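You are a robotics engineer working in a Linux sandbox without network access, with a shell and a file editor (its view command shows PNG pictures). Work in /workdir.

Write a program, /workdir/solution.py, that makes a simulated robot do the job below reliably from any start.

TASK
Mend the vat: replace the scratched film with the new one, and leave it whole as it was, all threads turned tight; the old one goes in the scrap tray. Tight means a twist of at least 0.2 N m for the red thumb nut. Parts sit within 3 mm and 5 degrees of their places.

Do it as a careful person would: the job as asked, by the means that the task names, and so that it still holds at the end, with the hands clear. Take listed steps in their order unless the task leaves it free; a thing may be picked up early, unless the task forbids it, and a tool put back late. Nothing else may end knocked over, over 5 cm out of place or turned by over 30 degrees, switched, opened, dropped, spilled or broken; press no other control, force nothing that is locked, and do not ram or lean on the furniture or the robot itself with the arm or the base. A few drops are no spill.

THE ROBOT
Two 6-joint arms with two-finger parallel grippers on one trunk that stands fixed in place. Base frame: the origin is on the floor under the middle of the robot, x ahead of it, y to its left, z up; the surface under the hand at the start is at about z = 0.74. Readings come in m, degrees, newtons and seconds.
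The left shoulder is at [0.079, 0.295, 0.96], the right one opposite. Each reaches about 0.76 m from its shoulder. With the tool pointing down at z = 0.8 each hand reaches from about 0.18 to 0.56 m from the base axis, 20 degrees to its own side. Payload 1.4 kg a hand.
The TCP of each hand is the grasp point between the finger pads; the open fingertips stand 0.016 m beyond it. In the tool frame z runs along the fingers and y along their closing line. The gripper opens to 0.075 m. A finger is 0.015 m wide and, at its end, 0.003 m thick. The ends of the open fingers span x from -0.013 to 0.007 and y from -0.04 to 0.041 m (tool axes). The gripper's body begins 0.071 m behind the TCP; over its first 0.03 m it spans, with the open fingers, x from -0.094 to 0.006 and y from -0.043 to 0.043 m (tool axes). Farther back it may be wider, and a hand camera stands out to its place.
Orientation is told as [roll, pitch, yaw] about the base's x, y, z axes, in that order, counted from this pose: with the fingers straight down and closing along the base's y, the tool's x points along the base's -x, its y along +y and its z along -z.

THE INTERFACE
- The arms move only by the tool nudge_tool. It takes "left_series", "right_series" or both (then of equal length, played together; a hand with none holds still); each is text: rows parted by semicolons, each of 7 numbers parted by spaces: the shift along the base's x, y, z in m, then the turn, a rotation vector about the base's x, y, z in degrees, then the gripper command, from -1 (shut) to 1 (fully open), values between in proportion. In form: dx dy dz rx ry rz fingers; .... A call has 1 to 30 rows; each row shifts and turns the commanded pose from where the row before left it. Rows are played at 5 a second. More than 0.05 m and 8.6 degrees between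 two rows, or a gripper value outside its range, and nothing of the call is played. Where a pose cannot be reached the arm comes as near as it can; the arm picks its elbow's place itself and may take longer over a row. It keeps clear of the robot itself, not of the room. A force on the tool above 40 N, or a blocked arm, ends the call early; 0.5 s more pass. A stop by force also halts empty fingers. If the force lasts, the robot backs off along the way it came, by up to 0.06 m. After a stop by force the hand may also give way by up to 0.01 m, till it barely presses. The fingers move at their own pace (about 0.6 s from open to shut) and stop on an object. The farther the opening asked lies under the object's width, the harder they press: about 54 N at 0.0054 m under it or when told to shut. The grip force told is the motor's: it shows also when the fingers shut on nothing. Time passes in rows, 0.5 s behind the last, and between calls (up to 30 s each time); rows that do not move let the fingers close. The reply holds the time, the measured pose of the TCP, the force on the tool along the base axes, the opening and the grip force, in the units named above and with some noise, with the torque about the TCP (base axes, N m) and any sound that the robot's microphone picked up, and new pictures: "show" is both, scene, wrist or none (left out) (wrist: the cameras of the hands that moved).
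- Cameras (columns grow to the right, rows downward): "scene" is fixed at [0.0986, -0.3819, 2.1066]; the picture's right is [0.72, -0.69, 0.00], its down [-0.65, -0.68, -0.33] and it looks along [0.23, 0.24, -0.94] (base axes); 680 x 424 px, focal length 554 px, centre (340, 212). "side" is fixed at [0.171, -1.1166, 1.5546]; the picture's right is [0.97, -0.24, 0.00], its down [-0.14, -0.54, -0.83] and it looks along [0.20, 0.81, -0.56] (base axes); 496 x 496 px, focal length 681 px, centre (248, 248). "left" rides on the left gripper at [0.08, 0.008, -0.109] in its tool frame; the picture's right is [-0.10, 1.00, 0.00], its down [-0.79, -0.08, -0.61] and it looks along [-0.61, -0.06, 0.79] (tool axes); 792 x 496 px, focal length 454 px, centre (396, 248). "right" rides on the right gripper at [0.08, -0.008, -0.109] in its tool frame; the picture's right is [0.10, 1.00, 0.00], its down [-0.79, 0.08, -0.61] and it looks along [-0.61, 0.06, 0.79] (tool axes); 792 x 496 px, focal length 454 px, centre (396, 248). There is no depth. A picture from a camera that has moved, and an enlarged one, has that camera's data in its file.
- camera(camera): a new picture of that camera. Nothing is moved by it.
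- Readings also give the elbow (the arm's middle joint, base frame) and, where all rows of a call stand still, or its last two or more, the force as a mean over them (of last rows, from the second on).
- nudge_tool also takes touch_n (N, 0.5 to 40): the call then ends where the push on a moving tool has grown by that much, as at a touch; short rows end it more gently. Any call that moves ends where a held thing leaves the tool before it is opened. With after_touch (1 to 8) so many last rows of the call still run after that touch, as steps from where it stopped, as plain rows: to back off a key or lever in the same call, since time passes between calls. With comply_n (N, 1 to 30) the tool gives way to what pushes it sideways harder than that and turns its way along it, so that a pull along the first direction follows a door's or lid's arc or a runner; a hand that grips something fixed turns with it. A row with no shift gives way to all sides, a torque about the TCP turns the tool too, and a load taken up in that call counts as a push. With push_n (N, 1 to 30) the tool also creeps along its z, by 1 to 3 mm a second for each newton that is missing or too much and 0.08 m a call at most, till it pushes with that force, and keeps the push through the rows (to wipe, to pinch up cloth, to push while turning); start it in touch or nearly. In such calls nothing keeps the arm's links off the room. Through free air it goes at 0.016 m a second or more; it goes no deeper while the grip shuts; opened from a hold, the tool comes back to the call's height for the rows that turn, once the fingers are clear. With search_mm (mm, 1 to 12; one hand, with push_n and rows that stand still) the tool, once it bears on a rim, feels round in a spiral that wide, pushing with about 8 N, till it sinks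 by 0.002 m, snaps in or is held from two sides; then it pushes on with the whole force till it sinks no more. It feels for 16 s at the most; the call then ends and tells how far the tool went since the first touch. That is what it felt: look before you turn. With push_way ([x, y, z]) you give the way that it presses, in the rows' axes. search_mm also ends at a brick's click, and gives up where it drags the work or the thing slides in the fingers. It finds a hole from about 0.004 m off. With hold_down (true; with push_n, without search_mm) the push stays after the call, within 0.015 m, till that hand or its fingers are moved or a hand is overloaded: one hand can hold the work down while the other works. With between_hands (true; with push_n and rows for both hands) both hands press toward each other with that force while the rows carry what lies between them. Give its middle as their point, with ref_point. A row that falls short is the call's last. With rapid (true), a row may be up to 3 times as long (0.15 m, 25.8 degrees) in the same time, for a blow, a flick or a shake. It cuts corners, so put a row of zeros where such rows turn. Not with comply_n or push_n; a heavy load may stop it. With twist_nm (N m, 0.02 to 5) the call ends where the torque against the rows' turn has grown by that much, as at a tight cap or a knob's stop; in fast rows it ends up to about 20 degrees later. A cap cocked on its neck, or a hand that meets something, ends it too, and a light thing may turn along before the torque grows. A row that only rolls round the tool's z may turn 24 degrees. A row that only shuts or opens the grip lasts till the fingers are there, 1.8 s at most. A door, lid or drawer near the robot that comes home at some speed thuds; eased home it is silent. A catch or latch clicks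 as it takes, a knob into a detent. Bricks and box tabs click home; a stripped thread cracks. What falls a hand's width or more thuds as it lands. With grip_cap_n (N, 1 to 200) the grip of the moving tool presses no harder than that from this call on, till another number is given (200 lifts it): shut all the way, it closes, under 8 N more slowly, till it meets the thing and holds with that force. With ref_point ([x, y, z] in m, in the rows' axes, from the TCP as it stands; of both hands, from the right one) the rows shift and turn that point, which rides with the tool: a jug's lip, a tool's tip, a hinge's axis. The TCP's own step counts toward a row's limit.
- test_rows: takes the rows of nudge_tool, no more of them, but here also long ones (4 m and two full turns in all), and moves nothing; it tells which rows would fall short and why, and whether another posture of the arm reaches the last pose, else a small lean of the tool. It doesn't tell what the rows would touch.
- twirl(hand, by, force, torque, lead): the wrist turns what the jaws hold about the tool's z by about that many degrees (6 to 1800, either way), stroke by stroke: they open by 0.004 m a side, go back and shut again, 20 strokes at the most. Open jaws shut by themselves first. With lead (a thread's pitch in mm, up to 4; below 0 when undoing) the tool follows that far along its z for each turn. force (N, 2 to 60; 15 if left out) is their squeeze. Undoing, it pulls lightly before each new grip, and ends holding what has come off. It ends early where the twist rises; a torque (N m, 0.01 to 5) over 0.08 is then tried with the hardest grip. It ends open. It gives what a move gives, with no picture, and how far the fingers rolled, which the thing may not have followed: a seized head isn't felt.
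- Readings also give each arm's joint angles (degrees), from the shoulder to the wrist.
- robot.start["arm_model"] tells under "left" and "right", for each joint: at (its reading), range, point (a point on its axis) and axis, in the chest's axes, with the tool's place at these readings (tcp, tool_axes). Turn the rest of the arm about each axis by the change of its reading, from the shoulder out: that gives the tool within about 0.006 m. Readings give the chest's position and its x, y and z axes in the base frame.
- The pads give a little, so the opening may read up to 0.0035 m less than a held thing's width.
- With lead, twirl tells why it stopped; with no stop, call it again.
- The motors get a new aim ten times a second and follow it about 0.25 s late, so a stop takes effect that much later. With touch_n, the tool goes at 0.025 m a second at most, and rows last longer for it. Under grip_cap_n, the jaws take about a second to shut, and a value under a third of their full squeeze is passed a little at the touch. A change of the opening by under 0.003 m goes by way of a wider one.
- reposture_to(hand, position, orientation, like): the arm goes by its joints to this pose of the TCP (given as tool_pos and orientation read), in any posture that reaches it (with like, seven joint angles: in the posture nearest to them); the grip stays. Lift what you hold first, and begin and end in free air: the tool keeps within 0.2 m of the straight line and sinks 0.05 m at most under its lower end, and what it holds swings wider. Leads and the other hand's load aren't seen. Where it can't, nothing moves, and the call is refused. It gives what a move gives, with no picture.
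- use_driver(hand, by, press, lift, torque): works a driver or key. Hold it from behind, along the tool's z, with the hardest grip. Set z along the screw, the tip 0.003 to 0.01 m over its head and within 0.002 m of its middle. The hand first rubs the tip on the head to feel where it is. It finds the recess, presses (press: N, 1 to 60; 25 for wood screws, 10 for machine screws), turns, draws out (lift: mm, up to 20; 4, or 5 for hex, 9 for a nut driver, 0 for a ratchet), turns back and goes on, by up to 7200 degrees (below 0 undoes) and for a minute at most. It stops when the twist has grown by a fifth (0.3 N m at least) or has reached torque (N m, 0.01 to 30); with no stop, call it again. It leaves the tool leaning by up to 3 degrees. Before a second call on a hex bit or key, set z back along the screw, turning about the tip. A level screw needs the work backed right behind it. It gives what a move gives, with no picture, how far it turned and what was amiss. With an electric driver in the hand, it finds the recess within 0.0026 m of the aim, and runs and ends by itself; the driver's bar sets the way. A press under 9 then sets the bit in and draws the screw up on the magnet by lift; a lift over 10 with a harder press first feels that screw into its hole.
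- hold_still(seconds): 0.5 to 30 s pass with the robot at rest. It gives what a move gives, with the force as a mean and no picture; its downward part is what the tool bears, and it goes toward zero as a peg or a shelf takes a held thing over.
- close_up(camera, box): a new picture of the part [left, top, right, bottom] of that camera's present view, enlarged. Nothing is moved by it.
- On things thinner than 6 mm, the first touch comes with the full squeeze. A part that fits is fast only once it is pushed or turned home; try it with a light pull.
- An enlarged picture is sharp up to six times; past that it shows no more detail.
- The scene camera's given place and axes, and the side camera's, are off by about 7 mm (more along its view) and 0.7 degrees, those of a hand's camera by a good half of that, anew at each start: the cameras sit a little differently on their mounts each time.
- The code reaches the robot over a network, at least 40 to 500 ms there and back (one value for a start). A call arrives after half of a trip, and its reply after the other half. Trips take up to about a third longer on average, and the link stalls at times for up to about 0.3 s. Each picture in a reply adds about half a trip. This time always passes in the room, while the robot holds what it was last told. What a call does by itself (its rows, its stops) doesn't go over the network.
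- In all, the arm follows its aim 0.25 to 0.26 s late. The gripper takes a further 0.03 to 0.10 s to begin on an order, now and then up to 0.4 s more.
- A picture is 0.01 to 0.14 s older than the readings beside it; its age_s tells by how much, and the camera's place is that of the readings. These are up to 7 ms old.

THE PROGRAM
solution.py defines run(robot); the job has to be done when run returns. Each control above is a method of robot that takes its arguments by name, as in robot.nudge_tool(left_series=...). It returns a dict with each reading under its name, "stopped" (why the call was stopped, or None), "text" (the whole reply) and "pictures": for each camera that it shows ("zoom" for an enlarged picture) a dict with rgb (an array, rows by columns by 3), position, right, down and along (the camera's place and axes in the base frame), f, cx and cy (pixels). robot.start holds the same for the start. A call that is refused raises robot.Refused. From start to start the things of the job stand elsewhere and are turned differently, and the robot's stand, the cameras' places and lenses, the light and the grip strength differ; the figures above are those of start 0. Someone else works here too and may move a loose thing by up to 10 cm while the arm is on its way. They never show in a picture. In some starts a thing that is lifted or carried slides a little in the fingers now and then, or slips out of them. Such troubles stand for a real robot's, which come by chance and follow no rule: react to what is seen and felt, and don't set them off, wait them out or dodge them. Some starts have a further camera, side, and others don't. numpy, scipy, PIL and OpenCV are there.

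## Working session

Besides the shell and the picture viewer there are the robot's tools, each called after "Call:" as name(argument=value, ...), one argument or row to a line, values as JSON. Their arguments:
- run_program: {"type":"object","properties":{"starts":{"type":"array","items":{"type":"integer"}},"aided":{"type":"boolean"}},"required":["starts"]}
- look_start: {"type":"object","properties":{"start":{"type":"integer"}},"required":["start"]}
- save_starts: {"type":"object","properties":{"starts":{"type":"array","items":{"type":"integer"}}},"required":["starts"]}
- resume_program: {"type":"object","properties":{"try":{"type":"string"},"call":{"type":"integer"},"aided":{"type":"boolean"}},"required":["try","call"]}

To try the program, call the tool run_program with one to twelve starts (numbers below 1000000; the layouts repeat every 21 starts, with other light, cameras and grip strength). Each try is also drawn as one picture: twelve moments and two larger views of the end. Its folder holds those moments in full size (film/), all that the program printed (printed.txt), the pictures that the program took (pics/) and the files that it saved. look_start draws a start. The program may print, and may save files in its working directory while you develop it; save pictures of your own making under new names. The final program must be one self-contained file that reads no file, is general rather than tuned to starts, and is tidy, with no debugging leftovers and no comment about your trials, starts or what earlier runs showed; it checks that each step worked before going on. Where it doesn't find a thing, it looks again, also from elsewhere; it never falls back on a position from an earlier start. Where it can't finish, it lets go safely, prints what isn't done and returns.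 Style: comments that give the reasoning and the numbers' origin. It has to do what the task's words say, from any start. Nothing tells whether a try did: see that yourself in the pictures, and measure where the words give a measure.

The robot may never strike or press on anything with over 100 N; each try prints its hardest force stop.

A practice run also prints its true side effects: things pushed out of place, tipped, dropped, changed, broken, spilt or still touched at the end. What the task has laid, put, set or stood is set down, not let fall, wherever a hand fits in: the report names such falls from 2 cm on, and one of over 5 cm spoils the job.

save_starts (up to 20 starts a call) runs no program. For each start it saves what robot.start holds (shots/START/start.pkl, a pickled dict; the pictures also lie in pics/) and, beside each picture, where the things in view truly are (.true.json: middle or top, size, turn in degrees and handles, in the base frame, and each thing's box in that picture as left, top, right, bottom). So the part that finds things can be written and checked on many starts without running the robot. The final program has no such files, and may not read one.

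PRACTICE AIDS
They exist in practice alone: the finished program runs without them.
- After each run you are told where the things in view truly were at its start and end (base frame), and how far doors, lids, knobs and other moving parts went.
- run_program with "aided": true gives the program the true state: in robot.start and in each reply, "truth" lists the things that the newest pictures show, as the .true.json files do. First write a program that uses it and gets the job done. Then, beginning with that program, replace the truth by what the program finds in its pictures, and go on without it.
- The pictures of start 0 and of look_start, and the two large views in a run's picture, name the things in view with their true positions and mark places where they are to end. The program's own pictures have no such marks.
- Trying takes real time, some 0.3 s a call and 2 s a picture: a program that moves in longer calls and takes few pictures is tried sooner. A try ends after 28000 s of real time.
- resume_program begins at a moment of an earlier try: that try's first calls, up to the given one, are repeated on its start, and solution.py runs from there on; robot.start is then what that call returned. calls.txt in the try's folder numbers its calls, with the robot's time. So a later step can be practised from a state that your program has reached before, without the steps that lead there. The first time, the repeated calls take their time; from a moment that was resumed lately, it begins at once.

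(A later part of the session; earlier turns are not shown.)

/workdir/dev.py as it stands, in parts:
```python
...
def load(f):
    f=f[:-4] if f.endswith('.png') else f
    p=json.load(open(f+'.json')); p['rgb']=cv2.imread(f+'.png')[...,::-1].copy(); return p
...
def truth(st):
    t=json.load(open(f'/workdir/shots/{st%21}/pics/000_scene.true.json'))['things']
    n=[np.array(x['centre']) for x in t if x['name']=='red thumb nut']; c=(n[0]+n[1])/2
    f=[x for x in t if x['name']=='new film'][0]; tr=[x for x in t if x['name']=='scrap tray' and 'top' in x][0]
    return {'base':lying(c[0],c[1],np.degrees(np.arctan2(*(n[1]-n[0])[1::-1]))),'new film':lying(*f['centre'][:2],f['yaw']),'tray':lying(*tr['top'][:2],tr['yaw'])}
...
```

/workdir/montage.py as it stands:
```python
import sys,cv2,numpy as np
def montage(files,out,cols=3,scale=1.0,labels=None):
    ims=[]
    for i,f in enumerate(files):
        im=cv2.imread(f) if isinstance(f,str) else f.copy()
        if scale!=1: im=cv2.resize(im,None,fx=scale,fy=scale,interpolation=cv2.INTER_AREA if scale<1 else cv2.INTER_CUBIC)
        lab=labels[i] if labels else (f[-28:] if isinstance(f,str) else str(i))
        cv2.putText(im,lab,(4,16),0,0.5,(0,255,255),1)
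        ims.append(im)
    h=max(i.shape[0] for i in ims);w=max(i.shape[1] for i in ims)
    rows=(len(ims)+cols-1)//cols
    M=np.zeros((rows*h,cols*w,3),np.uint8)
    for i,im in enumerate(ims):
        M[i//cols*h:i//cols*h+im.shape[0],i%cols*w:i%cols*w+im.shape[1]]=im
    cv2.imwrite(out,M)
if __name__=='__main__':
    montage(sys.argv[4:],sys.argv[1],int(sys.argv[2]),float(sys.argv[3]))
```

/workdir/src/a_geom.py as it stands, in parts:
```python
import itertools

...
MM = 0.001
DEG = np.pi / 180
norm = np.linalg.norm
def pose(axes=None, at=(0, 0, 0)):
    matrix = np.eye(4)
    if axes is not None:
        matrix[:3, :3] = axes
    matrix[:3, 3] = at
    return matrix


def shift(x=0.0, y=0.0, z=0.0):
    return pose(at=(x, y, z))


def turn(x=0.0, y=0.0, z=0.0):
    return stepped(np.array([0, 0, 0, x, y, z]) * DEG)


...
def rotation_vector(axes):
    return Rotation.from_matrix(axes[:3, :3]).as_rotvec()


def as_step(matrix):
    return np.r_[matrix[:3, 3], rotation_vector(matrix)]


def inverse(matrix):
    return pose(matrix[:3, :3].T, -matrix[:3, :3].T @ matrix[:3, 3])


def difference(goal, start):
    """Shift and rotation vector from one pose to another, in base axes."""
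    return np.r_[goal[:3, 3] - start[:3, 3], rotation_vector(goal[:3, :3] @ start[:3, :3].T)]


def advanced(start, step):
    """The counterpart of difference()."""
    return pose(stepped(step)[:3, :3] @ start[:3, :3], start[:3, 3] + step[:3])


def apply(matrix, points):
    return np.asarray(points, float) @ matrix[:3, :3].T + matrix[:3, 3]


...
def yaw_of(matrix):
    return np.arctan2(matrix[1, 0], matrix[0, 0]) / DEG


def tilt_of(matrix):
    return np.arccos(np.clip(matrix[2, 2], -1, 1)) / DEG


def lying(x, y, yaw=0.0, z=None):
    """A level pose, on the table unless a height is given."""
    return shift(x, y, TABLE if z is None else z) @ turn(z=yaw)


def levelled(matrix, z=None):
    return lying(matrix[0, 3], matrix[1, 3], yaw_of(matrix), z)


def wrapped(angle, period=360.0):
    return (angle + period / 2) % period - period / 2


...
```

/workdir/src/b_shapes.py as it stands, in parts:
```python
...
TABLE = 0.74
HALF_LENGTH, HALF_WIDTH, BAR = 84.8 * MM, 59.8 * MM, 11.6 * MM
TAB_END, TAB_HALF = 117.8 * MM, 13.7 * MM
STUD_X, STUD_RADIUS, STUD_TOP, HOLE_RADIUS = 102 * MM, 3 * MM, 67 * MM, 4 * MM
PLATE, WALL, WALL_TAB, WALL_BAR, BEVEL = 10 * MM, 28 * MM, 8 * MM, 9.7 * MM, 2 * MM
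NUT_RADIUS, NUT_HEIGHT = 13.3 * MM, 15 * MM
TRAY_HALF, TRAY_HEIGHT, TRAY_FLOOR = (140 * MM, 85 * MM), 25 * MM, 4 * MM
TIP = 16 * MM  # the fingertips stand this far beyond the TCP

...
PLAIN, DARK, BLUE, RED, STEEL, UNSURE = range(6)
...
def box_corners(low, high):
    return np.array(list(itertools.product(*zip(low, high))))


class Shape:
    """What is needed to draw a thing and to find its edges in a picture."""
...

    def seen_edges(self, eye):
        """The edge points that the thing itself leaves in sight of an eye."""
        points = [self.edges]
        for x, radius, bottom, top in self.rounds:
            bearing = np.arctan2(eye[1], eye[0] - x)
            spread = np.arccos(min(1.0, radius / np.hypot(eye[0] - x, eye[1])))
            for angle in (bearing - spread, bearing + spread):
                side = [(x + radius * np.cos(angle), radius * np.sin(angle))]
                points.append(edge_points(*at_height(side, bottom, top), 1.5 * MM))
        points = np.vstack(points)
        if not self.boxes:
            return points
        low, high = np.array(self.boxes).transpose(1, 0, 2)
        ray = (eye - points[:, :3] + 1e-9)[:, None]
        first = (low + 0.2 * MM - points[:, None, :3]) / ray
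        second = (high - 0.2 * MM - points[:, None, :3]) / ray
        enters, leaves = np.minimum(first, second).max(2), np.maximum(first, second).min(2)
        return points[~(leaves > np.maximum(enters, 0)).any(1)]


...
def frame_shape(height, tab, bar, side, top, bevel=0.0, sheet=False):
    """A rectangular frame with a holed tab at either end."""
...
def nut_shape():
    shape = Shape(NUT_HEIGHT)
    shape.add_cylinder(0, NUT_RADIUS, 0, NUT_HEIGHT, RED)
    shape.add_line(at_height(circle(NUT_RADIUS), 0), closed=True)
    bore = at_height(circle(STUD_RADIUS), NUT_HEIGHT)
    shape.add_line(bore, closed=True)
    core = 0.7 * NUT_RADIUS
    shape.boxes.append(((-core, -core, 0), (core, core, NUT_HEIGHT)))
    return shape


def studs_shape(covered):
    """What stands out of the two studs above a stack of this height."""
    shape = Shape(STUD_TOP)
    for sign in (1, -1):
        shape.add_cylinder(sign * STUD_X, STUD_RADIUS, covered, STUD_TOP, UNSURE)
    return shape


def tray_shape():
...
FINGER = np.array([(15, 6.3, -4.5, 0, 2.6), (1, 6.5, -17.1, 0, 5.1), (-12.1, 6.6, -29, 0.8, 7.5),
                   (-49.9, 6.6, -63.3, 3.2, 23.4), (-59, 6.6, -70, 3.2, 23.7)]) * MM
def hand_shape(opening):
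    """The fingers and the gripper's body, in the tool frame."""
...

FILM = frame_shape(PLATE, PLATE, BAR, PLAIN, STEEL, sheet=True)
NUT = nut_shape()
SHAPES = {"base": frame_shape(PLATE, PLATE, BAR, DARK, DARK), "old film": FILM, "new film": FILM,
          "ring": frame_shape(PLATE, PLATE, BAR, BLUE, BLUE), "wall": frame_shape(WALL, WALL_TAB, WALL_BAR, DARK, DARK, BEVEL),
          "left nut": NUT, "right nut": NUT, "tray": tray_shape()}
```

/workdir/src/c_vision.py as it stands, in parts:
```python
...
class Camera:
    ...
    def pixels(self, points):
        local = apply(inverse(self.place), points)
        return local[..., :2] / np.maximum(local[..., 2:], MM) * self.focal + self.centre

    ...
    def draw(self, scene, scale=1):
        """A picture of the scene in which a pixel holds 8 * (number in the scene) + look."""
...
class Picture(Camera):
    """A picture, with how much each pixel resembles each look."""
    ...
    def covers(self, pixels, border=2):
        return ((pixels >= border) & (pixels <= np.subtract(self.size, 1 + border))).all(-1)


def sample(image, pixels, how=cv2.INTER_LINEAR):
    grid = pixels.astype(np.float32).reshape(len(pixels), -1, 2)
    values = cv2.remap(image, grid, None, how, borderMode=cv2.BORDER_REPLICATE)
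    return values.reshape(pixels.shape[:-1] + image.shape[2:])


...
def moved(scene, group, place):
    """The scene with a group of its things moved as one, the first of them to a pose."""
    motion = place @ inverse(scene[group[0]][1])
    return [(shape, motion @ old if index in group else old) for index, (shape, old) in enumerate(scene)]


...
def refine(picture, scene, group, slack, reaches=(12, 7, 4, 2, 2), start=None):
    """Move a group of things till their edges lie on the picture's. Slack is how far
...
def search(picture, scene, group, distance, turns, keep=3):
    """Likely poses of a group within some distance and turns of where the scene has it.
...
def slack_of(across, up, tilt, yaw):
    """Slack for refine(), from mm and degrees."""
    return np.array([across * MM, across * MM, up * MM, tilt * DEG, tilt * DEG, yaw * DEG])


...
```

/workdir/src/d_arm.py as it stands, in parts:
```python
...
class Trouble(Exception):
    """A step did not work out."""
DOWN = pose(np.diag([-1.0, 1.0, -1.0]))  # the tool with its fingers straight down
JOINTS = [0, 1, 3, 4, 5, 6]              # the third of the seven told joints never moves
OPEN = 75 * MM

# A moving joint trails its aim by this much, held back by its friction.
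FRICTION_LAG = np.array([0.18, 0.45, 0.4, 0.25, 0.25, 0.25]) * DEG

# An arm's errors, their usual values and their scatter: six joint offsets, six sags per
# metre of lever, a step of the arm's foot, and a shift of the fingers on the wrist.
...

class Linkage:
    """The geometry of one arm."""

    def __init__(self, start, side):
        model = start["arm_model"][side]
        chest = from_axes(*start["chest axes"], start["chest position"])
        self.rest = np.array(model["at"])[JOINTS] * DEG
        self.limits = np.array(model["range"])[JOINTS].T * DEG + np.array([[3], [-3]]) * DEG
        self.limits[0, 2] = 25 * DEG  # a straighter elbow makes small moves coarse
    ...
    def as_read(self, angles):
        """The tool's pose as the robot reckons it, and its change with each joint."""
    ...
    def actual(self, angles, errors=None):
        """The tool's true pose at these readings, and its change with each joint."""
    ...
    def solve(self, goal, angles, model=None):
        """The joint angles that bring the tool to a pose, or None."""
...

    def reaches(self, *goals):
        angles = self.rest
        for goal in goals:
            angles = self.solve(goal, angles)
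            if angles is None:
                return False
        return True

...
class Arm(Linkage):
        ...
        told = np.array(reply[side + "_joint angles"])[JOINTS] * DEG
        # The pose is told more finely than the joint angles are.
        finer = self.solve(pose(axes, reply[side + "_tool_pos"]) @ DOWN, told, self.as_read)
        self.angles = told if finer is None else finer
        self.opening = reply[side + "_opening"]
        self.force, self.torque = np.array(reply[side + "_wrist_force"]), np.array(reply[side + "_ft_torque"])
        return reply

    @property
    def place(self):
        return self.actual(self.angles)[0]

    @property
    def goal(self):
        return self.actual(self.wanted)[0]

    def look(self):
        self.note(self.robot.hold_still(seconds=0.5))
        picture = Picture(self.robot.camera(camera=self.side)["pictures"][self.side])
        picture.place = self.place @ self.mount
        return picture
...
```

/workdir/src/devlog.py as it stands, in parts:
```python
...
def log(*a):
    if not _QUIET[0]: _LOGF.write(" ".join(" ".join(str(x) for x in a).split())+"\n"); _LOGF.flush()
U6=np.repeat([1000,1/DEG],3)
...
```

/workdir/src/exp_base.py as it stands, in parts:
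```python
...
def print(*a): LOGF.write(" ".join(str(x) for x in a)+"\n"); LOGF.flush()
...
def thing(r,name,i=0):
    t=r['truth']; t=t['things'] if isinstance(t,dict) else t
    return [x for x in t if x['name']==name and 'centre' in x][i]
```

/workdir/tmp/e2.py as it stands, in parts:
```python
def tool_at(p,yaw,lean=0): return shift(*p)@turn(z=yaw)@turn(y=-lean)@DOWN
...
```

View /workdir/tmp/m.png

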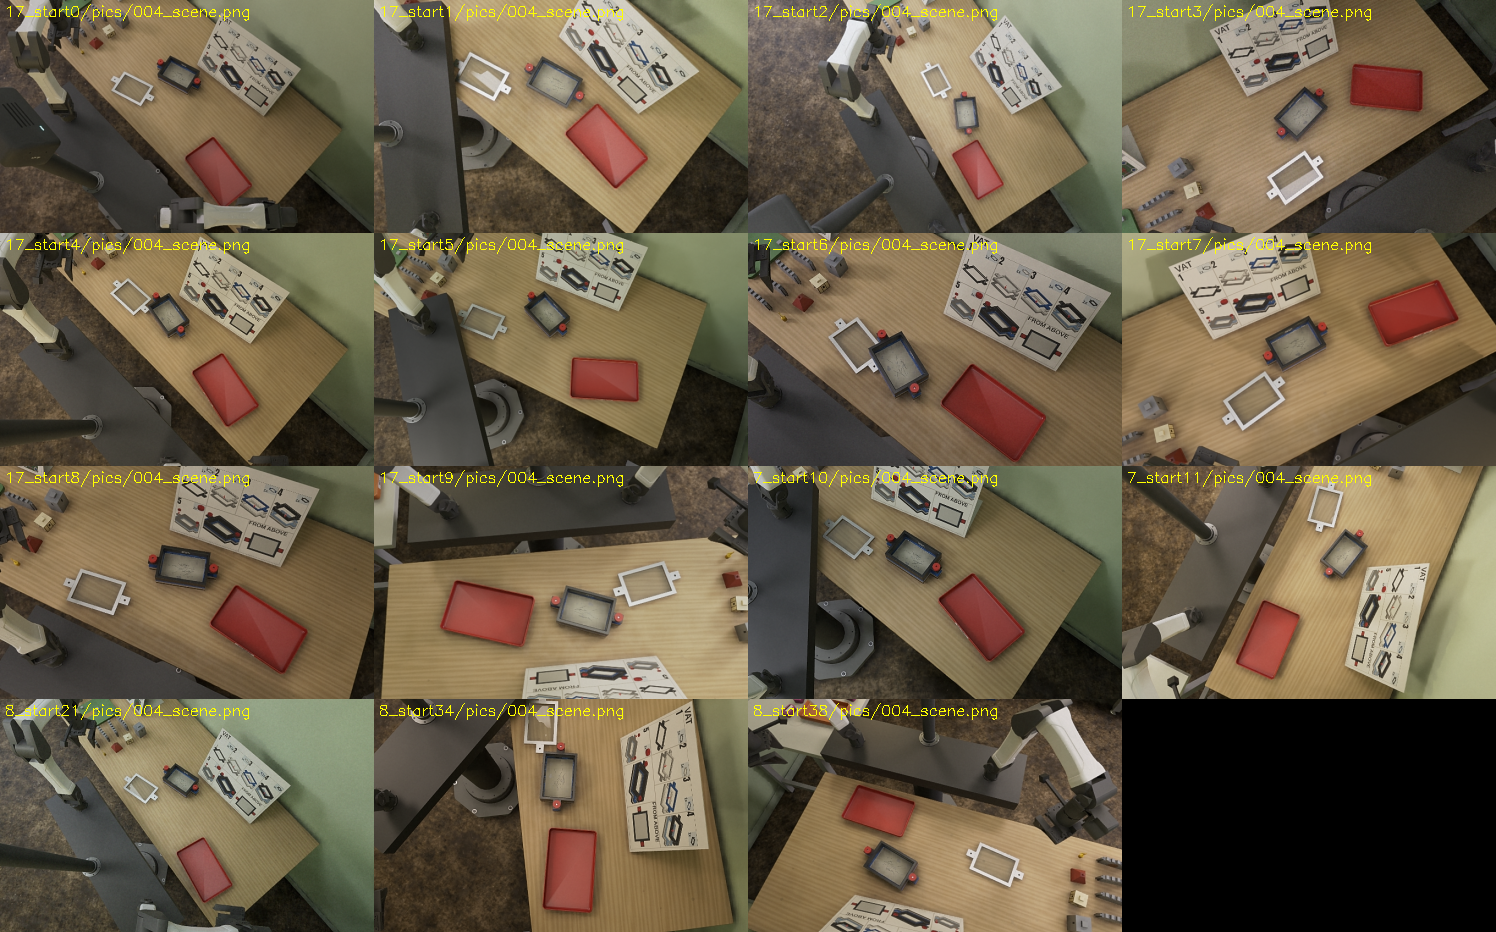

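```bash
cd /workdir && grep -E "rapid|anchored|slow" runs/018_start38/out.txt | cut -c1-120; grep -E "rapid|anchored" runs/018_start21/out.txt | cut -c1-120; grep -E "turned|pull|settle|down" runs/016_start9/out.txt | grep -v NUT | cut -c1-110
```

```text
7 18.8 rapid miss [-0.28 -0.42 -0.55 -0.04 0.14 -0.16] [ 0.05 0.1 -0. 0.01 -0.05 -0.11]
9 25.0 rapid miss [ 0.51 -1.12 -0.55 -0.04 -0.05 0. ] [ 0.16 0.12 -0.03 -0.12 -0.04 0.16]
11 31.3 rapid miss [ 1.21 -1.63 0.03 -0.04 0.04 0.02] [ 0.22 0.34 -0.46 0.21 -0.05 0.25]
13 37.6 rapid miss [ 1.41 -2.13 0.64 -0.14 -0.05 0. ] [ 0.26 0.26 -0.5 0.22 -0.14 0.26]
15 43.9 rapid miss [ 0.72 -1.12 0.24 -0.04 0.14 0.04] [ 0.14 0.29 -0.45 0.33 -0.06 0.19]
17 50.1 rapid miss [ 1.21 -1.73 0.44 -0.04 0.04 0.02] [ 0.24 0.32 -0.53 0.3 -0.05 0.26]
19 56.4 rapid miss [ 0.72 -2.53 0.94 -0.24 0.14 0.04] [ 0.28 0.28 -0.58 0.48 -0.26 0.32]
21 62.6 rapid miss [ 1.31 -2.13 0.63 -0.04 0.04 0.02] [ 0.3 0.34 -0.61 0.37 -0.05 0.33]
22 63.7 anchored miss [-0.07 -0.52 -0.77 -0.04 0.33 0.18] [ 0.05 0.34 -0.27 0.31 -0.09 0.23]
24 76.0 slow miss [ 2.01 -0.61 -0.77 -0.24 0.05 -0.18] [-0.06 0.48 -0.46 -0.06 -0.24 -0.25]
26 88.3 slow miss [ 0.91 0.19 -1.37 -0.14 0.14 -0.06] [-0.13 0.36 -0.16 -0.12 -0.15 -0.19]
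28 100.6 slow miss [ 1.12 -1.23 0.13 0.06 0.24 -0.04] [ 0.2 0.48 -0.68 0.47 0.03 0.16]
30 113.0 slow miss [ 2.01 -0.92 0.33 -0.24 0.04 -0.18] [-0.01 0.43 -0.65 0.19 -0.24 -0.2 ]
31 114.1 anchored miss [ 0.12 -0.42 -0.87 -0.24 0.33 -0.22] [-0.07 0.35 -0.25 0.15 -0.27 -0.3 ]
7 16.4 rapid miss [ 1.12 -0.72 -0.67 -0.14 0.14 0.14] [ 0.02 0.4 -0.38 0.13 -0.16 0.16]
9 22.0 rapid miss [ 0.52 -1.63 0.44 0.06 0.14 -0.06] [ 0.28 0.27 -0.46 0.39 0.04 0.23]
11 27.7 rapid miss [ 0.03 -0.32 -0.17 -0.04 0.33 -0.12] [ 0.01 0.31 -0.38 0.37 -0.08 -0.11]
13 33.3 rapid miss [ 0.62 -1.02 0.73 -0.14 0.24 0.06] [ 0.07 0.32 -0.59 0.52 -0.17 0.13]
15 39.0 rapid miss [ 0.7 -0.92 1.26 -0.24 -0.15 -0.02] [ 0.03 -0.06 -0.21 0.09 -0.22 0. ]
17 44.6 rapid miss [ 1.42 -1.42 1.93 -0.14 0.14 0.04] [ 0.13 0.34 -0.91 0.72 -0.16 0.17]
19 50.3 rapid miss [ 0.62 -2.43 0.33 -0.04 0.14 0.04] [ 0.36 0.31 -0.5 0.4 -0.07 0.41]
21 55.9 rapid miss [ 1.51 -2.73 2.23 -0.04 0.04 -0.18] [ 0.4 0.31 -0.94 0.71 -0.05 0.22]
22 56.7 anchored miss [-0.07 -0.62 -0.47 -0.04 0.43 0.1 ] [ 0.06 0.41 -0.44 0.48 -0.1 0.16]
31 104.5 anchored miss [ 0.72 -0.12 -0.17 -0.14 0.24 -0.24] [-0.08 0.35 -0.42 0.23 -0.16 -0.33]
settle 3 [ 0.56 0.75 1.49 0.13 -0.04 0.03] [-0.11 -0.39 0.07 -0.19 -0.06 -0.07]
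settle 7 [-0.69 0.27 -1.12 -0.08 0.31 -0.11] [ 0. -0.44 -0.06 0.07 -0.03 0.03]
42 72.6 turned 1.0 real 21 miss [-0.41 -0.34 -0.57 0.13 0.07 -0.42] F [ 0.4 -1. -1. ] [-0.02 0.02 -0.05] o 0.0
44 78.7 turned 1.5 real 21 miss [ 0.09 0.17 -1.05 0.11 -0.03 -0.24] F [ 0.4 0. -0.2] [ 0.06 0.26 -0.04] o 0.02
45 84.6 turned 2.0 real 21 miss [ 0.19 0.35 -0.27 0.11 0.06 0.08] F [-1.2 0. -0.5] [-0.08 -0.27 0.01] o 0.0255
46 90.6 turned 2.5 real 22 miss [-0.32 0.67 -0.65 0.01 -0.01 -0.05] F [-0.4 0.7 -0.7] [ 0. 0. -0.06] o 0.0254 
48 96.7 turned 3.0 real 20 miss [-0.12 0.69 0.55 -0.17 0.02 -0.35] F [-1.1 0.3 -0.4] [ 0. -0.13 -0.02] o 0.025
49 102.5 turned 3.5 real 21 miss [-0.22 -0.21 -1.15 -0.39 -0.04 -0.18] F [-1.7 0.7 -0.9] [0.04 0.02 0. ] o 0.0
50 108.5 turned 4.0 real 20 miss [-0.23 0.68 0.28 -0.21 -0.17 -0.29] F [ 2.2 -0.7 0. ] [ 0.07 0.08 -0.04] o 0.
52 114.6 turned 4.5 real 19 miss [-0.22 -0.24 0.25 -0.4 -0.04 0.02] F [ 0.2 -0.3 0. ] [-0.02 -0.3 -0.06] o 0.0
53 120.6 turned 5.0 real 18 miss [-0.13 -0.12 0.46 -0.61 -0.1 -0.11] F [ 1.2 -1.3 0.7] [-0.01 0.02 0.01] o 0.0
54 126.6 turned 5.5 real 17 miss [-0.03 0.48 -0.72 -0.31 -0.15 -0.1 ] F [ 0.1 -0.3 -1. ] [ 0.01 0.03 -0.07] o 
56 132.7 turned 6.0 real 18 miss [ 0.07 -0.22 0.56 -0.6 -0.1 -0.21] F [ 2.4 0.4 -0.1] [ 0. -0.05 0.01] o 0.025
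58 138.8 turned 6.5 real 16 miss [-0.73 -0.3 0.83 -1.08 0.08 0.08] F [-0.3 -1. 0.6] [-0.06 -0.01 -0.01] o 0.02
60 144.7 turned 7.0 real 17 miss [-1.72 0.09 0.11 -0.85 0.24 0.03] F [ 0.4 -0.7 -0.3] [-0.02 -0.03 -0.04] o 0.
62 150.6 turned 7.5 real 16 miss [-1.33 -0.74 0.02 -0.88 0.14 0.21] F [ 0.3 -0.6 0. ] [-0.05 -0.03 0. ] o 0.02
64 156.7 turned 8.0 real 17 miss [-1.33 -0.21 0.53 -1.08 0.08 0.08] F [ 0.5 0.3 -0.4] [-0.03 -0.01 -0.02] o 0.
66 162.8 turned 8.5 real 18 miss [-1.33 -0.3 0.89 -1.35 0.32 0.31] F [ 0.4 -0.8 0.3] [-0.04 0.04 -0.01] o 0.02
68 168.7 turned 9.0 real 17 miss [-1.54 -0.7 0.2 -1.46 0.24 0.28] F [-1.4 0.3 -0.3] [-0.05 -0.02 0.01] o 0.025
70 170.8 pull miss [ 0.16 3.38 0.42 -0.52 -0.23 0.28] F [ 0.3 -0.3 -0.5] [-0.05 0.02 0. ] o 0.0254 53.6
settle 11 [ 0.78 2.65 1.29 -0.01 -0.12 0.24] [ 0.45 1.12 0.24 -0.62 0.61 0.56]
85 183.4 down miss [ 0.76 3.47 6.88 -0.19 -0.58 0.33] F [ 0.1 -1.2 2.9] [0.04 0.02 0.02] o 0.0254 53.7
```

```bash
cd /workdir && cat > tmp/sv.py <<'E'
from dev import *
ims=[]
for d in sorted(glob.glob('runs/01[78]_start*')):
    s=int(d.split('start')[1]); T=truth(s); v=Picture(load(glob.glob(d+'/pics/004_scene.png')[0])); out=[s,load(d+'/pics/005_zoom.png')['rgb'].shape[:2]]; t0=time.time()
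    known=[]
    for name,mk in (('base',vat_scene),('tray',lambda O:[(SHAPES['tray'],O)]),('new film',lambda O:[(FILM,O)])):
        sc=mk(lying(.45,.05,0)); G=list(range(len(sc))); sc=sc+known
        fits=[refine(v,moved(sc,G,p),G,slack_of(15,.1,.1,8),(5,3,2,2)) for p in search(v,sc,G,.45,range(-180,0,10),keep=10)]
        fits.sort(key=lambda f:-f.merit); f=fits[0]
        other=[g.merit for g in fits if norm(g.place[:2,3]-f.place[:2,3])>.02]+[0]
        e=difference(f.place,T[name])*U6
        out+=[name[:4],'%.2f/%.2f n%d (%.0f %.0f %.1f)'%(f.merit,other[0],f.count,e[0],e[1],wrapped(e[5],180))]
        known=mk(f.place)+known
    print(*out,'%.1fs'%(time.time()-t0))
    X,Y=np.meshgrid(np.arange(.9,.05,-.004),np.arange(.6,-.6,-.004),indexing='ij'); px=v.pixels(np.dstack([X,Y,X*0+.74]))
    w=sample(v.wood.astype('uint8'),px,cv2.INTER_NEAREST)*v.covers(px); im=sample(v.colour,px)[...,::-1]*v.covers(px)[...,None]; im[w>0]=im[w>0]*.5+(0,100,0); ims.append(im.astype('uint8'))
montage(ims,'tmp/m.png',5)
E
python3 -c "exec(open('tmp/sv.py').read())"
```

```text
0 (424, 680) base 0.71/0.27 n500 (-27 3 0.8) tray 0.60/0.33 n360 (-20 2 1.0) new  0.77/0.28 n661 (-27 0 0.5) 3.2s
1 (424, 680) base 0.59/0.17 n464 (-16 -7 0.2) tray 0.54/0.33 n360 (-16 -8 0.2) new  0.74/0.43 n762 (-18 -7 -0.4) 3.1s
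10 (424, 680) base 0.85/0.32 n581 (-5 -4 -0.2) tray 0.75/0.33 n333 (-8 -8 -0.5) new  0.83/0.41 n603 (-4 -3 0.0) 3.2s
11 (424, 680) base 0.40/0.19 n437 (12 -12 3.1) tray 0.46/0.33 n360 (8 -3 0.2) new  0.83/0.33 n727 (10 -14 -0.4) 3.0s
2 (424, 680) base 0.70/0.29 n459 (8 -20 -1.0) tray 0.65/0.34 n360 (4 -17 -0.7) new  0.83/0.26 n749 (11 -21 -1.0) 3.0s
3 (424, 680) base 0.70/0.19 n465 (-1 7 -0.1) tray 0.81/0.38 n249 (-1 11 -0.3) new  0.70/0.24 n810 (-2 7 0.1) 3.0s
4 (424, 680) base 0.77/0.33 n523 (-6 6 -0.6) tray 0.45/0.33 n360 (-12 8 0.1) new  0.83/0.30 n644 (-5 6 0.0) 2.8s
5 (424, 680) base 0.76/0.26 n506 (3 8 -0.7) tray 0.58/0.32 n360 (-1 4 0.1) new  0.78/0.29 n647 (3 12 -1.1) 3.0s
6 (424, 680) base 0.55/0.30 n555 (9 8 -0.9) tray 0.82/0.35 n267 (4 -0 -0.4) new  0.87/0.46 n573 (7 4 -0.8) 3.0s
7 (424, 680) base 0.71/0.34 n563 (-5 -7 0.1) tray 0.77/0.42 n288 (-6 1 0.3) new  0.83/0.28 n753 (-5 -7 -0.4) 3.0s
8 (424, 680) base 0.80/0.31 n547 (-8 16 0.3) tray 0.60/0.31 n301 (-11 14 0.8) new  0.85/0.30 n638 (-9 16 0.6) 3.0s
9 (424, 680) base 0.33/0.19 n439 (4 -3 0.0) tray 0.69/0.32 n360 (-5 2 -1.1) new  0.84/0.29 n642 (-3 1 -0.7) 2.9s
21 (424, 680) base 0.72/0.25 n418 (-2 -22 0.2) tray 0.56/0.33 n360 (4 -19 0.7) new  0.73/0.27 n689 (0 -27 0.2) 2.9s
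34 (424, 680) base 0.49/0.20 n454 (-10 -0 0.2) tray 0.64/0.33 n360 (-6 0 0.1) new  0.80/0.46 n551 (-13 -1 0.1) 2.7s
38 (424, 680) base 0.59/0.25 n474 (10 4 -0.3) tray 0.81/0.48 n187 (12 8 -0.7) new  0.82/0.29 n684 (13 6 -0.0) 2.6s
```

View /workdir/tmp/m.png

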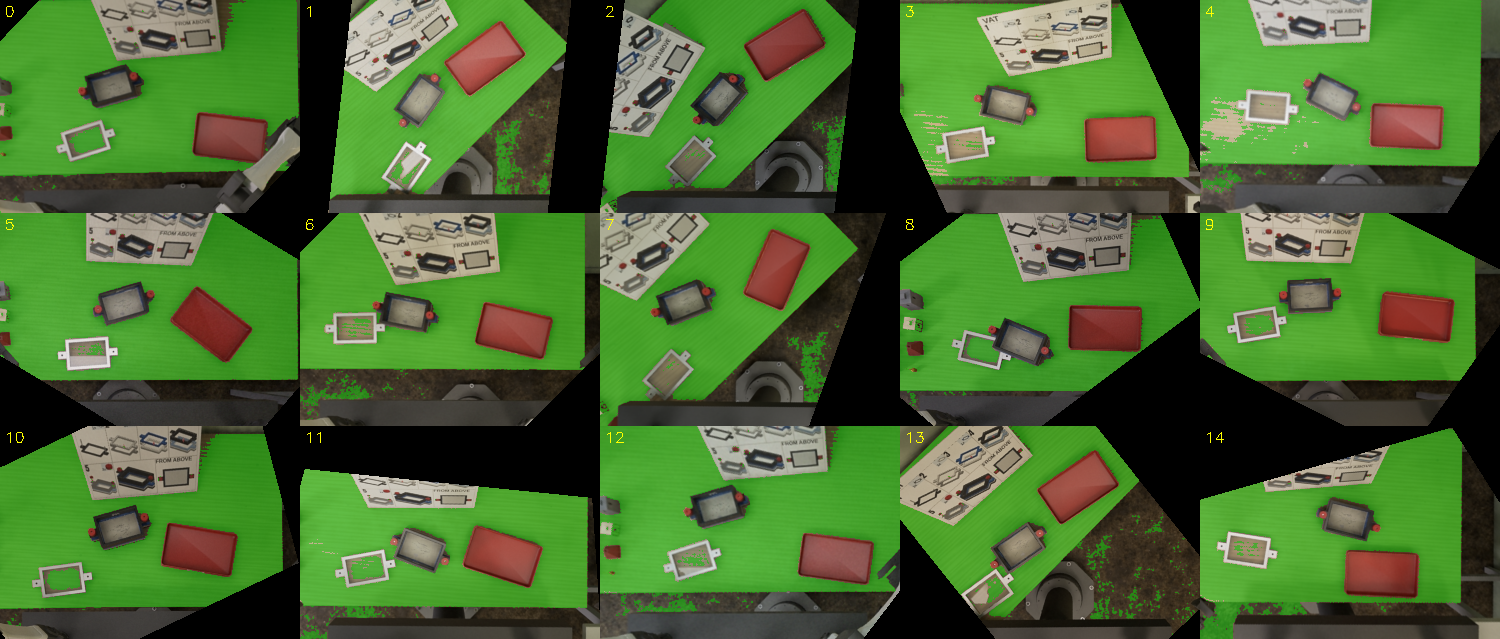

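```bash
cd /workdir
python3 - <<'E'
import re
def sub(f,a,b):
    s=open(f).read(); assert s.count(a)==1,(f,a,s.count(a)); open(f,'w').write(s.replace(a,b))
sub('src/a_geom.py','''    return Rotation.from_matrix(axes[:3, :3]).as_rotvec()''','''    return cv2.Rodrigues(np.ascontiguousarray(axes[:3, :3]))[0].ravel()''')
sub('src/a_geom.py','''def wrapped(''','''def raised(matrix, z):
    """A pose moved straight up to a height, unless it is higher already."""
    return shift(z=max(0.0, z - matrix[2, 3])) @ matrix


def apart(first, second):
    """The level distance between two poses."""
    return norm(first[:2, 3] - second[:2, 3])


def line(start, goal, stride, swing=7.0):
    """Poses from one to another, at most a stride and a swing (degrees) apart."""
    step = difference(goal, start)
    count = int(np.ceil(max(norm(step[:3]) / stride, norm(step[3:]) / (swing * DEG), 1e-6)))
    return [advanced(start, step * (number + 1) / count) for number in range(count)]


def lines(start, goals, stride, swing=7.0):
    return [place for ends in zip([start, *goals], goals) for place in line(*ends, stride, swing)]


def wrapped(''')
sub('src/b_shapes.py','TIP = 16 * MM','TIP = 15 * MM')
sub('src/b_shapes.py','''    def seen_edges(self, eye):''','''    @property
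    def half(self):
        return self.edges[:, :2].max(0)

    def seen_edges(self, eye):''')
sub('src/b_shapes.py','shape = Shape(NUT_HEIGHT)\n','shape = Shape(NUT_HEIGHT, 2 * NUT_RADIUS)\n')
s=open('src/b_shapes.py').read()
s=s[:s.index('FILM = frame_shape')]+'''def hand_touches(points, opening):
    """Whether any of these points (tool frame) lies in the fingers or near the body or camera."""
    x, y, z = points[:, 0], abs(points[:, 1]), points[:, 2]
    front, back, inner, outer = (np.interp(-z, -FINGER[:, 0], FINGER[:, column]) for column in (1, 2, 3, 4))
    gap = 2 * MM
    fingers = ((-0.06 < z) & (z < TIP) & (back - gap < x) & (x < front + gap)
               & (inner - gap < y - opening / 2) & (y - opening / 2 < outer + gap))
    body = (z < -0.053) & (-0.1 < x) & (x < 0.012) & (y < 0.05)
    camera = (z < -0.088) & (0 < x) & (x < 0.108) & (y < 0.038)
    return bool((fingers | body | camera).any())


SHAPES = {
    "base": frame_shape(PLATE, PLATE, BAR, DARK, DARK),
    "old film": frame_shape(PLATE, PLATE, BAR, PLAIN, STEEL, sheet=True),  # worn milky
    "new film": frame_shape(PLATE, PLATE, BAR, PLAIN, STEEL),
    "ring": frame_shape(PLATE, PLATE, BAR, BLUE, BLUE),
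    "wall": frame_shape(WALL, WALL_TAB, WALL_BAR, DARK, DARK, BEVEL),
    "left nut": nut_shape(),
    "right nut": nut_shape(),
    "tray": tray_shape(),
}
NUTS = ("left nut", "right nut")

# Where each part sits on the base, whose x points to the robot's right.
SEATS = {
    "base": shift(),
    "old film": shift(z=PLATE),
    "new film": shift(z=PLATE),
    "ring": shift(z=2 * PLATE),
    "wall": shift(z=3 * PLATE),
    "left nut": shift(-STUD_X, 0, 3 * PLATE + WALL),
    "right nut": shift(STUD_X, 0, 3 * PLATE + WALL),
}


'''
open('src/b_shapes.py','w').write(s)
s=open('src/d_arm.py').read()
s=s[:s.index('    def reaches(self')]+'''    def postures(self, path, angles, spare=0.0):
        """The joint angles along a path, or None where they come within spare of a limit."""
        found = []
        for goal in path:
            angles = self.solve(goal, angles)
            if angles is None or (angles - spare < self.limits[0]).any() or (angles + spare > self.limits[1]).any():
                return None
            found.append(angles)
        return found

    def reaches(self, *path):
        return self.postures(path, self.rest, SPARE) is not None

    def bearing(self, place):
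        return np.arctan2(place[1, 3] - self.foot[1], place[0, 3] - self.foot[0]) / DEG

    def distance(self, place):
        return norm(place[:2, 3] - self.foot[:2])


class Arm(Linkage):
    """One arm, moved by true poses of its tool."""

    def __init__(self, robot, side):
        super().__init__(robot.start, side)
        self.robot, self.side = robot, side
        self.outward = 1 if side == "left" else -1
        self.angles = self.rest
        self.note(robot.start)
        self.grip = OPEN         # the opening asked for
        self.aim = self.tool     # the robot's commanded pose, which the rows shift
        self.wanted = self.rest  # the joint angles that the last row stood for
        self.trim = np.zeros(6)  # what the joints need on top to bear a load
        self.held = None         # the name of the thing that is being carried
        self.load = None         # its pose in the tool frame
        self.mount = self.measure_mount(Picture(robot.start["pictures"][side]))

    def measure_mount(self, picture):
        """The camera's pose on the hand, from where it sees the open fingers."""
        told = inverse(self.tool) @ picture.place
        fit = refine(picture, [(hand_shape(OPEN), self.tool)], [0], slack_of(6, 6, 0.4, 0.4), (40, 25, 15, 8, 4, 2, 2))
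        log('mount', self.side, round(fit.support, 2), as_step(inverse(fit.place) @ self.tool) * U6)
        return inverse(fit.place) @ picture.place if fit.count else told

    def note(self, reply):
        side = self.side
        axes = Rotation.from_euler("xyz", reply[side + "_orientation"], degrees=True).as_matrix()
        told = np.array(reply[side + "_joint angles"])[JOINTS] * DEG
        # The pose is told more finely than the joint angles are.
        finer = self.solve(pose(axes, reply[side + "_tool_pos"]) @ DOWN, told, self.as_read)
        self.angles = told if finer is None else finer
        self.opening = reply[side + "_opening"]
        self.twist = reply[side + "_ft_torque"][2]
        return reply

    @property
    def place(self):
        return self.actual(self.angles)[0]

    @property
    def goal(self):
        return self.actual(self.wanted)[0]

    def look(self):
        self.note(self.robot.hold_still(seconds=0.5))
        picture = Picture(self.robot.camera(camera=self.side)["pictures"][self.side])
        picture.place = self.place @ self.mount
        return picture

    def rows(self, aims, grips):
        steps = [difference(*pair) for pair in zip(aims, [self.aim, *aims])]
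        fingers = [1 if grip >= OPEN else grip / 0.038 - 1 for grip in grips]  # 38 mm to a unit
        return [" ".join(f"{value:.6f}" for value in (*step[:3], *step[3:] / DEG, finger))
                for step, finger in zip(steps, fingers)]

    def send(self, postures, grips=None, **options):
        """Play joint postures, one to a row. Tells whether they ran without a stop on twist."""
        aims, openings = [self.aim], []
        longest = np.array([0.049, 8.5]) * (3 if options.get("rapid") else 1)
        for posture, self.grip in zip(postures, grips or [self.grip] * len(postures)):
            part = line(aims[-1], self.as_read(posture + self.trim)[0], *longest)
            aims, openings = aims + part, openings + [self.grip] * len(part)
        rows, self.aim = self.rows(aims[1:], openings), aims[-1]
        for first in range(0, len(rows), 30):
            series = {self.side + "_series": ";".join(rows[first:first + 30])}
            reply = self.note(self.robot.nudge_tool(**series, **options))
            why = reply["stopped"] or next((key for key in reply if "out of reach" in key), None)
            if why:
                self.aim, self.wanted, self.trim = self.as_read(self.angles)[0], self.angles, np.zeros(6)
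                if not reply["stopped"]:
                    self.anchor()
                if "torque grew" not in why:
                    raise Trouble(why)
                return False
        return True

    def anchor(self):
        """Give the commanded pose outright, since over many rows it drifts from their sum."""
        orientation = Rotation.from_matrix((self.aim @ DOWN)[:3, :3]).as_euler("xyz", degrees=True)
        with contextlib.suppress(self.robot.Refused):
            self.note(self.robot.reposture_to(
                hand=self.side, position=self.aim[:3, 3].tolist(), orientation=orientation.tolist(),
                like=np.insert(self.angles / DEG, 2, 0).tolist()))

    def follow(self, path, grips=None, **options):
        """Go along poses, one to a row, each joint led by as much as it will trail."""
        postures = self.postures(path, self.wanted, -1e-6)
        if postures is None:
            raise Trouble(f"the {self.side} arm cannot reach {path[-1][:3, 3].round(3)}")
        motion = np.diff([self.wanted, *postures], axis=0)
        led = list(postures + FRICTION_LAG * np.clip(motion / (0.1 * DEG), -1, 1))
        self.wanted = postures[-1]
        return self.send(led + [led[-1], self.wanted], grips and grips + grips[-1:] * 2, **options)

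    def move(self, *goals, stride=0.03):
        self.follow(lines(self.goal, goals, stride))

    def route(self, goal, swing):
        """The way to a pose over everything on the table: up, across by the joints, and down."""
        ends = [raised(place, TRAVEL_HEIGHT) for place in (self.goal, goal)]
        first, last = self.solve(ends[0], self.wanted), self.solve(ends[1], self.rest)
        if first is None or last is None:
            raise Trouble(f"the {self.side} arm has no way to {goal[:3, 3].round(3)}")
        count = int(abs(last - first).max() / (swing * DEG)) + 2
        return [raised(self.actual(angles)[0], TRAVEL_HEIGHT) for angles in np.linspace(first, last, count)] + [goal]

    def travel(self, goal, opening):
        """Take the empty hand to a pose. Its opening changes only once it is clear of things."""
        up, *onward = self.route(goal, 6)
        rise, rest = line(self.goal, up, 0.02), lines(up, onward, 0.045, 8)
        self.follow(rise + rest, [self.grip] * len(rise) + [opening] * len(rest))

    def withdraw(self):
        """Go aside, out of the scene camera's view of the work and of the other arm's way."""
        aside = tool_at((0.26, 0.5 * self.outward, 0.955), 45 * self.outward)
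        if apart(self.goal, aside) > 0.05:
            self.travel(aside, OPEN)
            self.anchor()

    def can_follow(self, path):
        """Whether the arm gets along a path without meeting the robot itself."""
        postures = self.postures(path, self.wanted)
        if postures is None:
            return False
        rows = self.rows([self.as_read(angles)[0] for angles in postures], [self.grip] * len(path))
        reply = self.robot.test_rows(**{self.side + "_series": ";".join(rows)})
        return self.side + " hand would fall short" not in reply

    def settle(self, goal, within):
        """Move in free air, then lean on the joints till the readings agree with the goal.
        They stick and slip by up to a millimetre, so this takes a few tries."""
        self.move(goal, stride=0.012)
        urge = np.zeros(6)
        for attempt in range(10):
            miss = difference(goal, self.place) * (1, 1, 0.6, 0.03, 0.03, 0.1)
            if norm(miss) < within * (1 + attempt / 8) or norm(miss) > 0.008:
                break
            # What goes beyond the friction is the load's pull, and stays for later moves.
            urge = urge + self.wanted - self.angles
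            lasting = urge - np.clip(urge, -FRICTION_LAG, FRICTION_LAG)
            self.trim, urge = np.clip(self.trim + lasting, -1.5 * DEG, 1.5 * DEG), urge - lasting
            self.send([self.wanted + urge])
        log('   settle', attempt, difference(self.place, goal) * U6, 'trim', self.trim / DEG)
        if norm(miss) > 3 * MM:
            raise Trouble(f"something is in the way of the {self.side} hand")

    def set_grip(self, opening, **options):
        self.grip = opening
        self.send([self.wanted] * 3, **options)


'''
s=s.replace('''# An arm's errors, their''','''# Plans keep this far from the joints' ends, which leaves room for corrections by sight.
SPARE = np.array([4, 4, 10, 3, 3, 4]) * DEG

# An arm's errors, their''').replace('''OPEN = 75 * MM
''','''OPEN = 75 * MM
TRAVEL_HEIGHT = TABLE + 0.115            # the fingertips pass 25 mm over the whole vat
''').replace('''class Linkage:''','''def tool_at(point, yaw, lean=0.0):
    """The tool with its fingertips at a point, leaning so that they point along the yaw."""
    return shift(*point) @ turn(z=yaw) @ turn(y=-lean) @ DOWN @ shift(z=-TIP)


class Linkage:''')
open('src/d_arm.py','w').write(s)
sub('src/a_geom.py','import itertools','import contextlib\nimport itertools')
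E
cat > src/e_bench.py <<'E'
# ----------------------------------------------------------------------------
# The bench: where the things are, where there is room, and how a thing can be moved.
# ----------------------------------------------------------------------------

CELL = 4 * MM
GRID = np.stack(np.meshgrid(np.arange(0.05, 0.95, CELL), np.arange(-0.65, 0.65, CELL), TABLE), -1)[:, :, 0]
CLEARANCE = 14 * MM  # a carried thing passes this far over the others; the arm sags by a few mm
PLAY = 14 * MM       # open fingers are this much wider than what they take

# A nut is taken 3.5 mm over its underside, so that the fingers clear the tab as they turn.
# The lean gives some 45 mm more reach.
NUT_GRIP = tool_at((0, 0, 3.5 * MM), 0, 12)


def tab_grip(arm):
    """How an arm holds the vat still: by the wall's tab, leaning well away from the other hand."""
    return turn(z=90 - 90 * arm.outward) @ tool_at((-107 * MM, 0, WALL - 9.5 * MM), 0, 35)


def bar_grips(name):
    """The ways to pinch a frame's bar, each with its drawback. The middle of a long bar is nearest
    to the frame's weight; a short bar is taken beside the stud, leaning away from it."""
    shape = SHAPES[name]
    depth = 15 * MM if name == "wall" else 6.5 * MM
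    for side, flip in itertools.product((1, -1), (1, -1)):
        for lean in (0, 15, 30):
            z = shape.height - depth + 4 * MM * np.sin(lean * DEG)
            yield lean / 20, tool_at((0, side * (HALF_WIDTH - shape.width / 2), z), 90 - 90 * flip, lean)
        for lean, beside in ((25, 30 * MM), (37, 35 * MM)):
            z = shape.height - depth + 4 * MM * np.sin(lean * DEG)
            yield 3 + lean / 20, tool_at((side * (HALF_LENGTH - shape.width / 2), -flip * beside, z), 90 * flip, lean)


def cells(points):
    return (np.asarray(points)[..., :2] - GRID[0, 0, :2]) / CELL


def footprint(name):
    """Points that cover a thing's outline and inside, in its own frame."""
    x, y = np.meshgrid(*(np.linspace(-half, half, int(half / (7 * MM)) * 2 + 1) for half in SHAPES[name].half))
    solid = (abs(x) < HALF_LENGTH + 5 * MM) | (abs(y) < TAB_HALF + 3 * MM)
    return np.c_[x[solid], y[solid], np.zeros(solid.sum())]


class Bench:
    """What is known of the things on the table."""

    def __init__(self, arms):
        self.arms = arms
        self.places = {}
        self.stack = ["base", "old film", "ring", "wall", *NUTS]  # what is on the studs
        self.table = self.clutter = None                          # masks on the GRID

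    def company(self, name):
        """The things that move as one with this."""
        return self.stack if name in self.stack else [name]

    def note(self, name, place):
        if name in self.stack:
            self.places.update({part: place @ inverse(SEATS[name]) @ SEATS[part] for part in self.stack})
        else:
            self.places[name] = place

    @contextlib.contextmanager
    def supposing(self, name, place):
        before = dict(self.places)
        self.note(name, place)
        try:
            yield
        finally:
            self.places = before

    def seat(self, name):
        return self.places["base"] @ SEATS[name]

    def things(self, without=()):
        """Names, shapes and poses from the bottom up, with the bare ends of the studs."""
        found = [(0 if name == "tray" else place[2, 3], name, SHAPES[name], place)
                 for name, place in self.places.items() if name not in without]
        if "base" in self.places and "base" not in without:
            base = self.places["base"]
            covered = sum(SHAPES[part].height for part in self.stack if part not in NUTS)
            found.append((base[2, 3] + covered - 8 * MM, "studs", studs_shape(covered), base))
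        return [thing[1:] for thing in sorted(found, key=lambda thing: thing[0])]

    def scene(self, names):
        """All things and both hands as a scene, and the group of the named things in it."""
        things = self.things()
        hands = [(hand_shape(arm.opening), arm.place) for arm in self.arms]
        return [thing[1:] for thing in things] + hands, [i for i, thing in enumerate(things) if thing[0] in names]

    def points(self, without=()):
        return np.vstack([apply(place, shape.edges[:, :3]) for _, shape, place in self.things(without)])

    def chart(self, pictures):
        """Map the table top and the clutter on it from scene pictures with the arms at different places."""
        wood, known, marked = (np.zeros(GRID.shape[:2], bool) for _ in range(3))
        for picture in pictures:
            pixels = picture.pixels(GRID)
            wood |= (sample(picture.wood.astype(np.uint8), pixels) > 0) & picture.covers(pixels)
            known |= sample(picture.draw([thing[1:] for thing in self.things()]), pixels) > 0
            marked |= sample(picture.looks, pixels)[..., :3].max(2) > 0.6
        _, patches, sizes, _ = cv2.connectedComponentsWithStats(
            cv2.morphologyEx((wood | known).astype(np.uint8), cv2.MORPH_OPEN, np.ones((11, 11))))
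        largest = cv2.findNonZero((patches == 1 + sizes[1:, cv2.CC_STAT_AREA].argmax()).astype(np.uint8))
        self.table = cv2.fillConvexPoly(np.zeros(wood.shape, np.uint8), cv2.convexHull(largest), 1)
        strange = cv2.erode(self.table & ~known, np.ones((7, 7))) & ~wood
        count, patches = cv2.connectedComponents(cv2.morphologyEx(strange, cv2.MORPH_OPEN, np.ones((3, 3))))
        # A patch with nothing dark or coloured in it is only glare on the wood.
        real = [patch for patch in range(1, count) if marked[patches == patch].mean() > 0.02]
        self.clutter = np.isin(patches, real).astype(np.uint8)

    def room(self, name, places):
        """How far a thing at each of these poses would be from all others and from the table's edge."""
        free = self.table & ~self.clutter
        for _, shape, place in self.things(self.company(name)):
            outline = np.round(cells(apply(place, shape.edges[:, :3]))).astype(np.int32)
            cv2.fillConvexPoly(free, cv2.convexHull(outline), 0)
        distance = cv2.distanceTransform(free, cv2.DIST_L2, 5) * CELL
        own = footprint(name)
        return np.array([sample(distance, cells(apply(place, own))).min() for place in places])

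    def free_spots(self, name, yaws, drawback):
        """Poses on the bare table for a thing, the best first; elbow room counts in their favour."""
        spots = [lying(x, y, yaw) for x in np.arange(0.24, 0.66, 0.015) for y in np.arange(-0.48, 0.52, 0.015)
                 for yaw in yaws]
        ranked = [(drawback(spot) + 4 * max(0, 0.045 - room), spot)
                  for spot, room in zip(spots, self.room(name, spots)) if room > 0.014]
        return [spot for _, spot in sorted(ranked, key=lambda item: item[0])]

    def way(self, name, start, target):
        """The poses over a start and a target between which a thing passes over all in its way."""
        points, top = self.points(self.company(name)), TABLE
        for place in [start, *line(start, target, 0.03, 15)]:
            under = (abs(apply(inverse(levelled(place)), points)[:, :2]) < SHAPES[name].half + 0.02).all(1)
            top = points[under, 2].max(initial=top)
        if name in self.stack:
            # Without a nut nothing holds the stack together, so then it is slid.
            top = top + SEATS[name][2, 3] + 6 * MM if set(NUTS) <= set(self.stack) else 0
        droop = SHAPES[name].half[0] * np.sin(tilt_of(start) * DEG)
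        return [raised(start, top + CLEARANCE + droop), raised(target, top + CLEARANCE)]

    def allows(self, arm, path, name, opening, points):
        """Whether an arm reaches these tool poses, clear of the things, the clutter and the robot."""
        corners = box_corners((-0.094, -0.04, -0.1), (0.1, 0.04, -0.1))
        for place in path:
            if (sample(self.clutter, cells(apply(place, corners))).any()
                    or hand_touches(apply(inverse(place), points), opening)):
                return False
        return arm.reaches(raised(path[0], TRAVEL_HEIGHT), *path, raised(path[-1], TRAVEL_HEIGHT))

    def plan(self, name, targets):
        """The best arm, grip and target for taking a frame to one of these poses, or None."""
        start, options = self.places[name], []
        for number, target in enumerate(targets):
            for arm, (drawback, grip) in itertools.product(self.arms, bar_grips(name)):
                ends = [start @ grip, target @ grip]
                stretch = max(arm.distance(end @ WRIST) for end in ends)
                roll = max(abs(wrapped(yaw_of(end @ DOWN) - arm.bearing(end @ WRIST))) for end in ends)
                if stretch < 0.58 and roll < 125:
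                    options.append((drawback + 3 * stretch + roll / 200 + number / 10, arm, grip, number))
        points, ways = self.points(self.company(name)), {}
        for _, arm, grip, number in sorted(options, key=lambda option: option[0]):
            target = targets[number]
            if number not in ways:
                up, over = self.way(name, start, target)
                ways[number] = [start, up, *line(up, over, 0.15, 40), target]
            path = [place @ grip for place in ways[number]]
            if (self.allows(arm, path, name, SHAPES[name].width + PLAY, points)
                    and arm.can_follow(arm.route(shift(-6 * MM) @ path[0], 40) + path)):
                return arm, grip, target
        return None

    def tray_spots(self):
        """Poses for the old film in the tray, which is 30 mm larger each way."""
        tray = levelled(self.places["tray"], TABLE + TRAY_FLOOR)
        return [tray, tray @ turn(z=180)]


E
python3 - <<'E'
def sub(f,a,b):
    s=open(f).read(); assert s.count(a)==1,(f,a,s.count(a)); open(f,'w').write(s.replace(a,b))
sub('/workdir/src/d_arm.py','''OPEN = 75 * MM
''','''WRIST = shift(-0.0445, 0, -0.166)        # where the last two axes cross, in the tool frame
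OPEN = 75 * MM
''')
sub('/workdir/src/b_shapes.py','def studs_shape(','@functools.cache\ndef studs_shape(')
sub('/workdir/src/a_geom.py','import itertools','import functools\nimport itertools')
E
```

```text
(no output)
```

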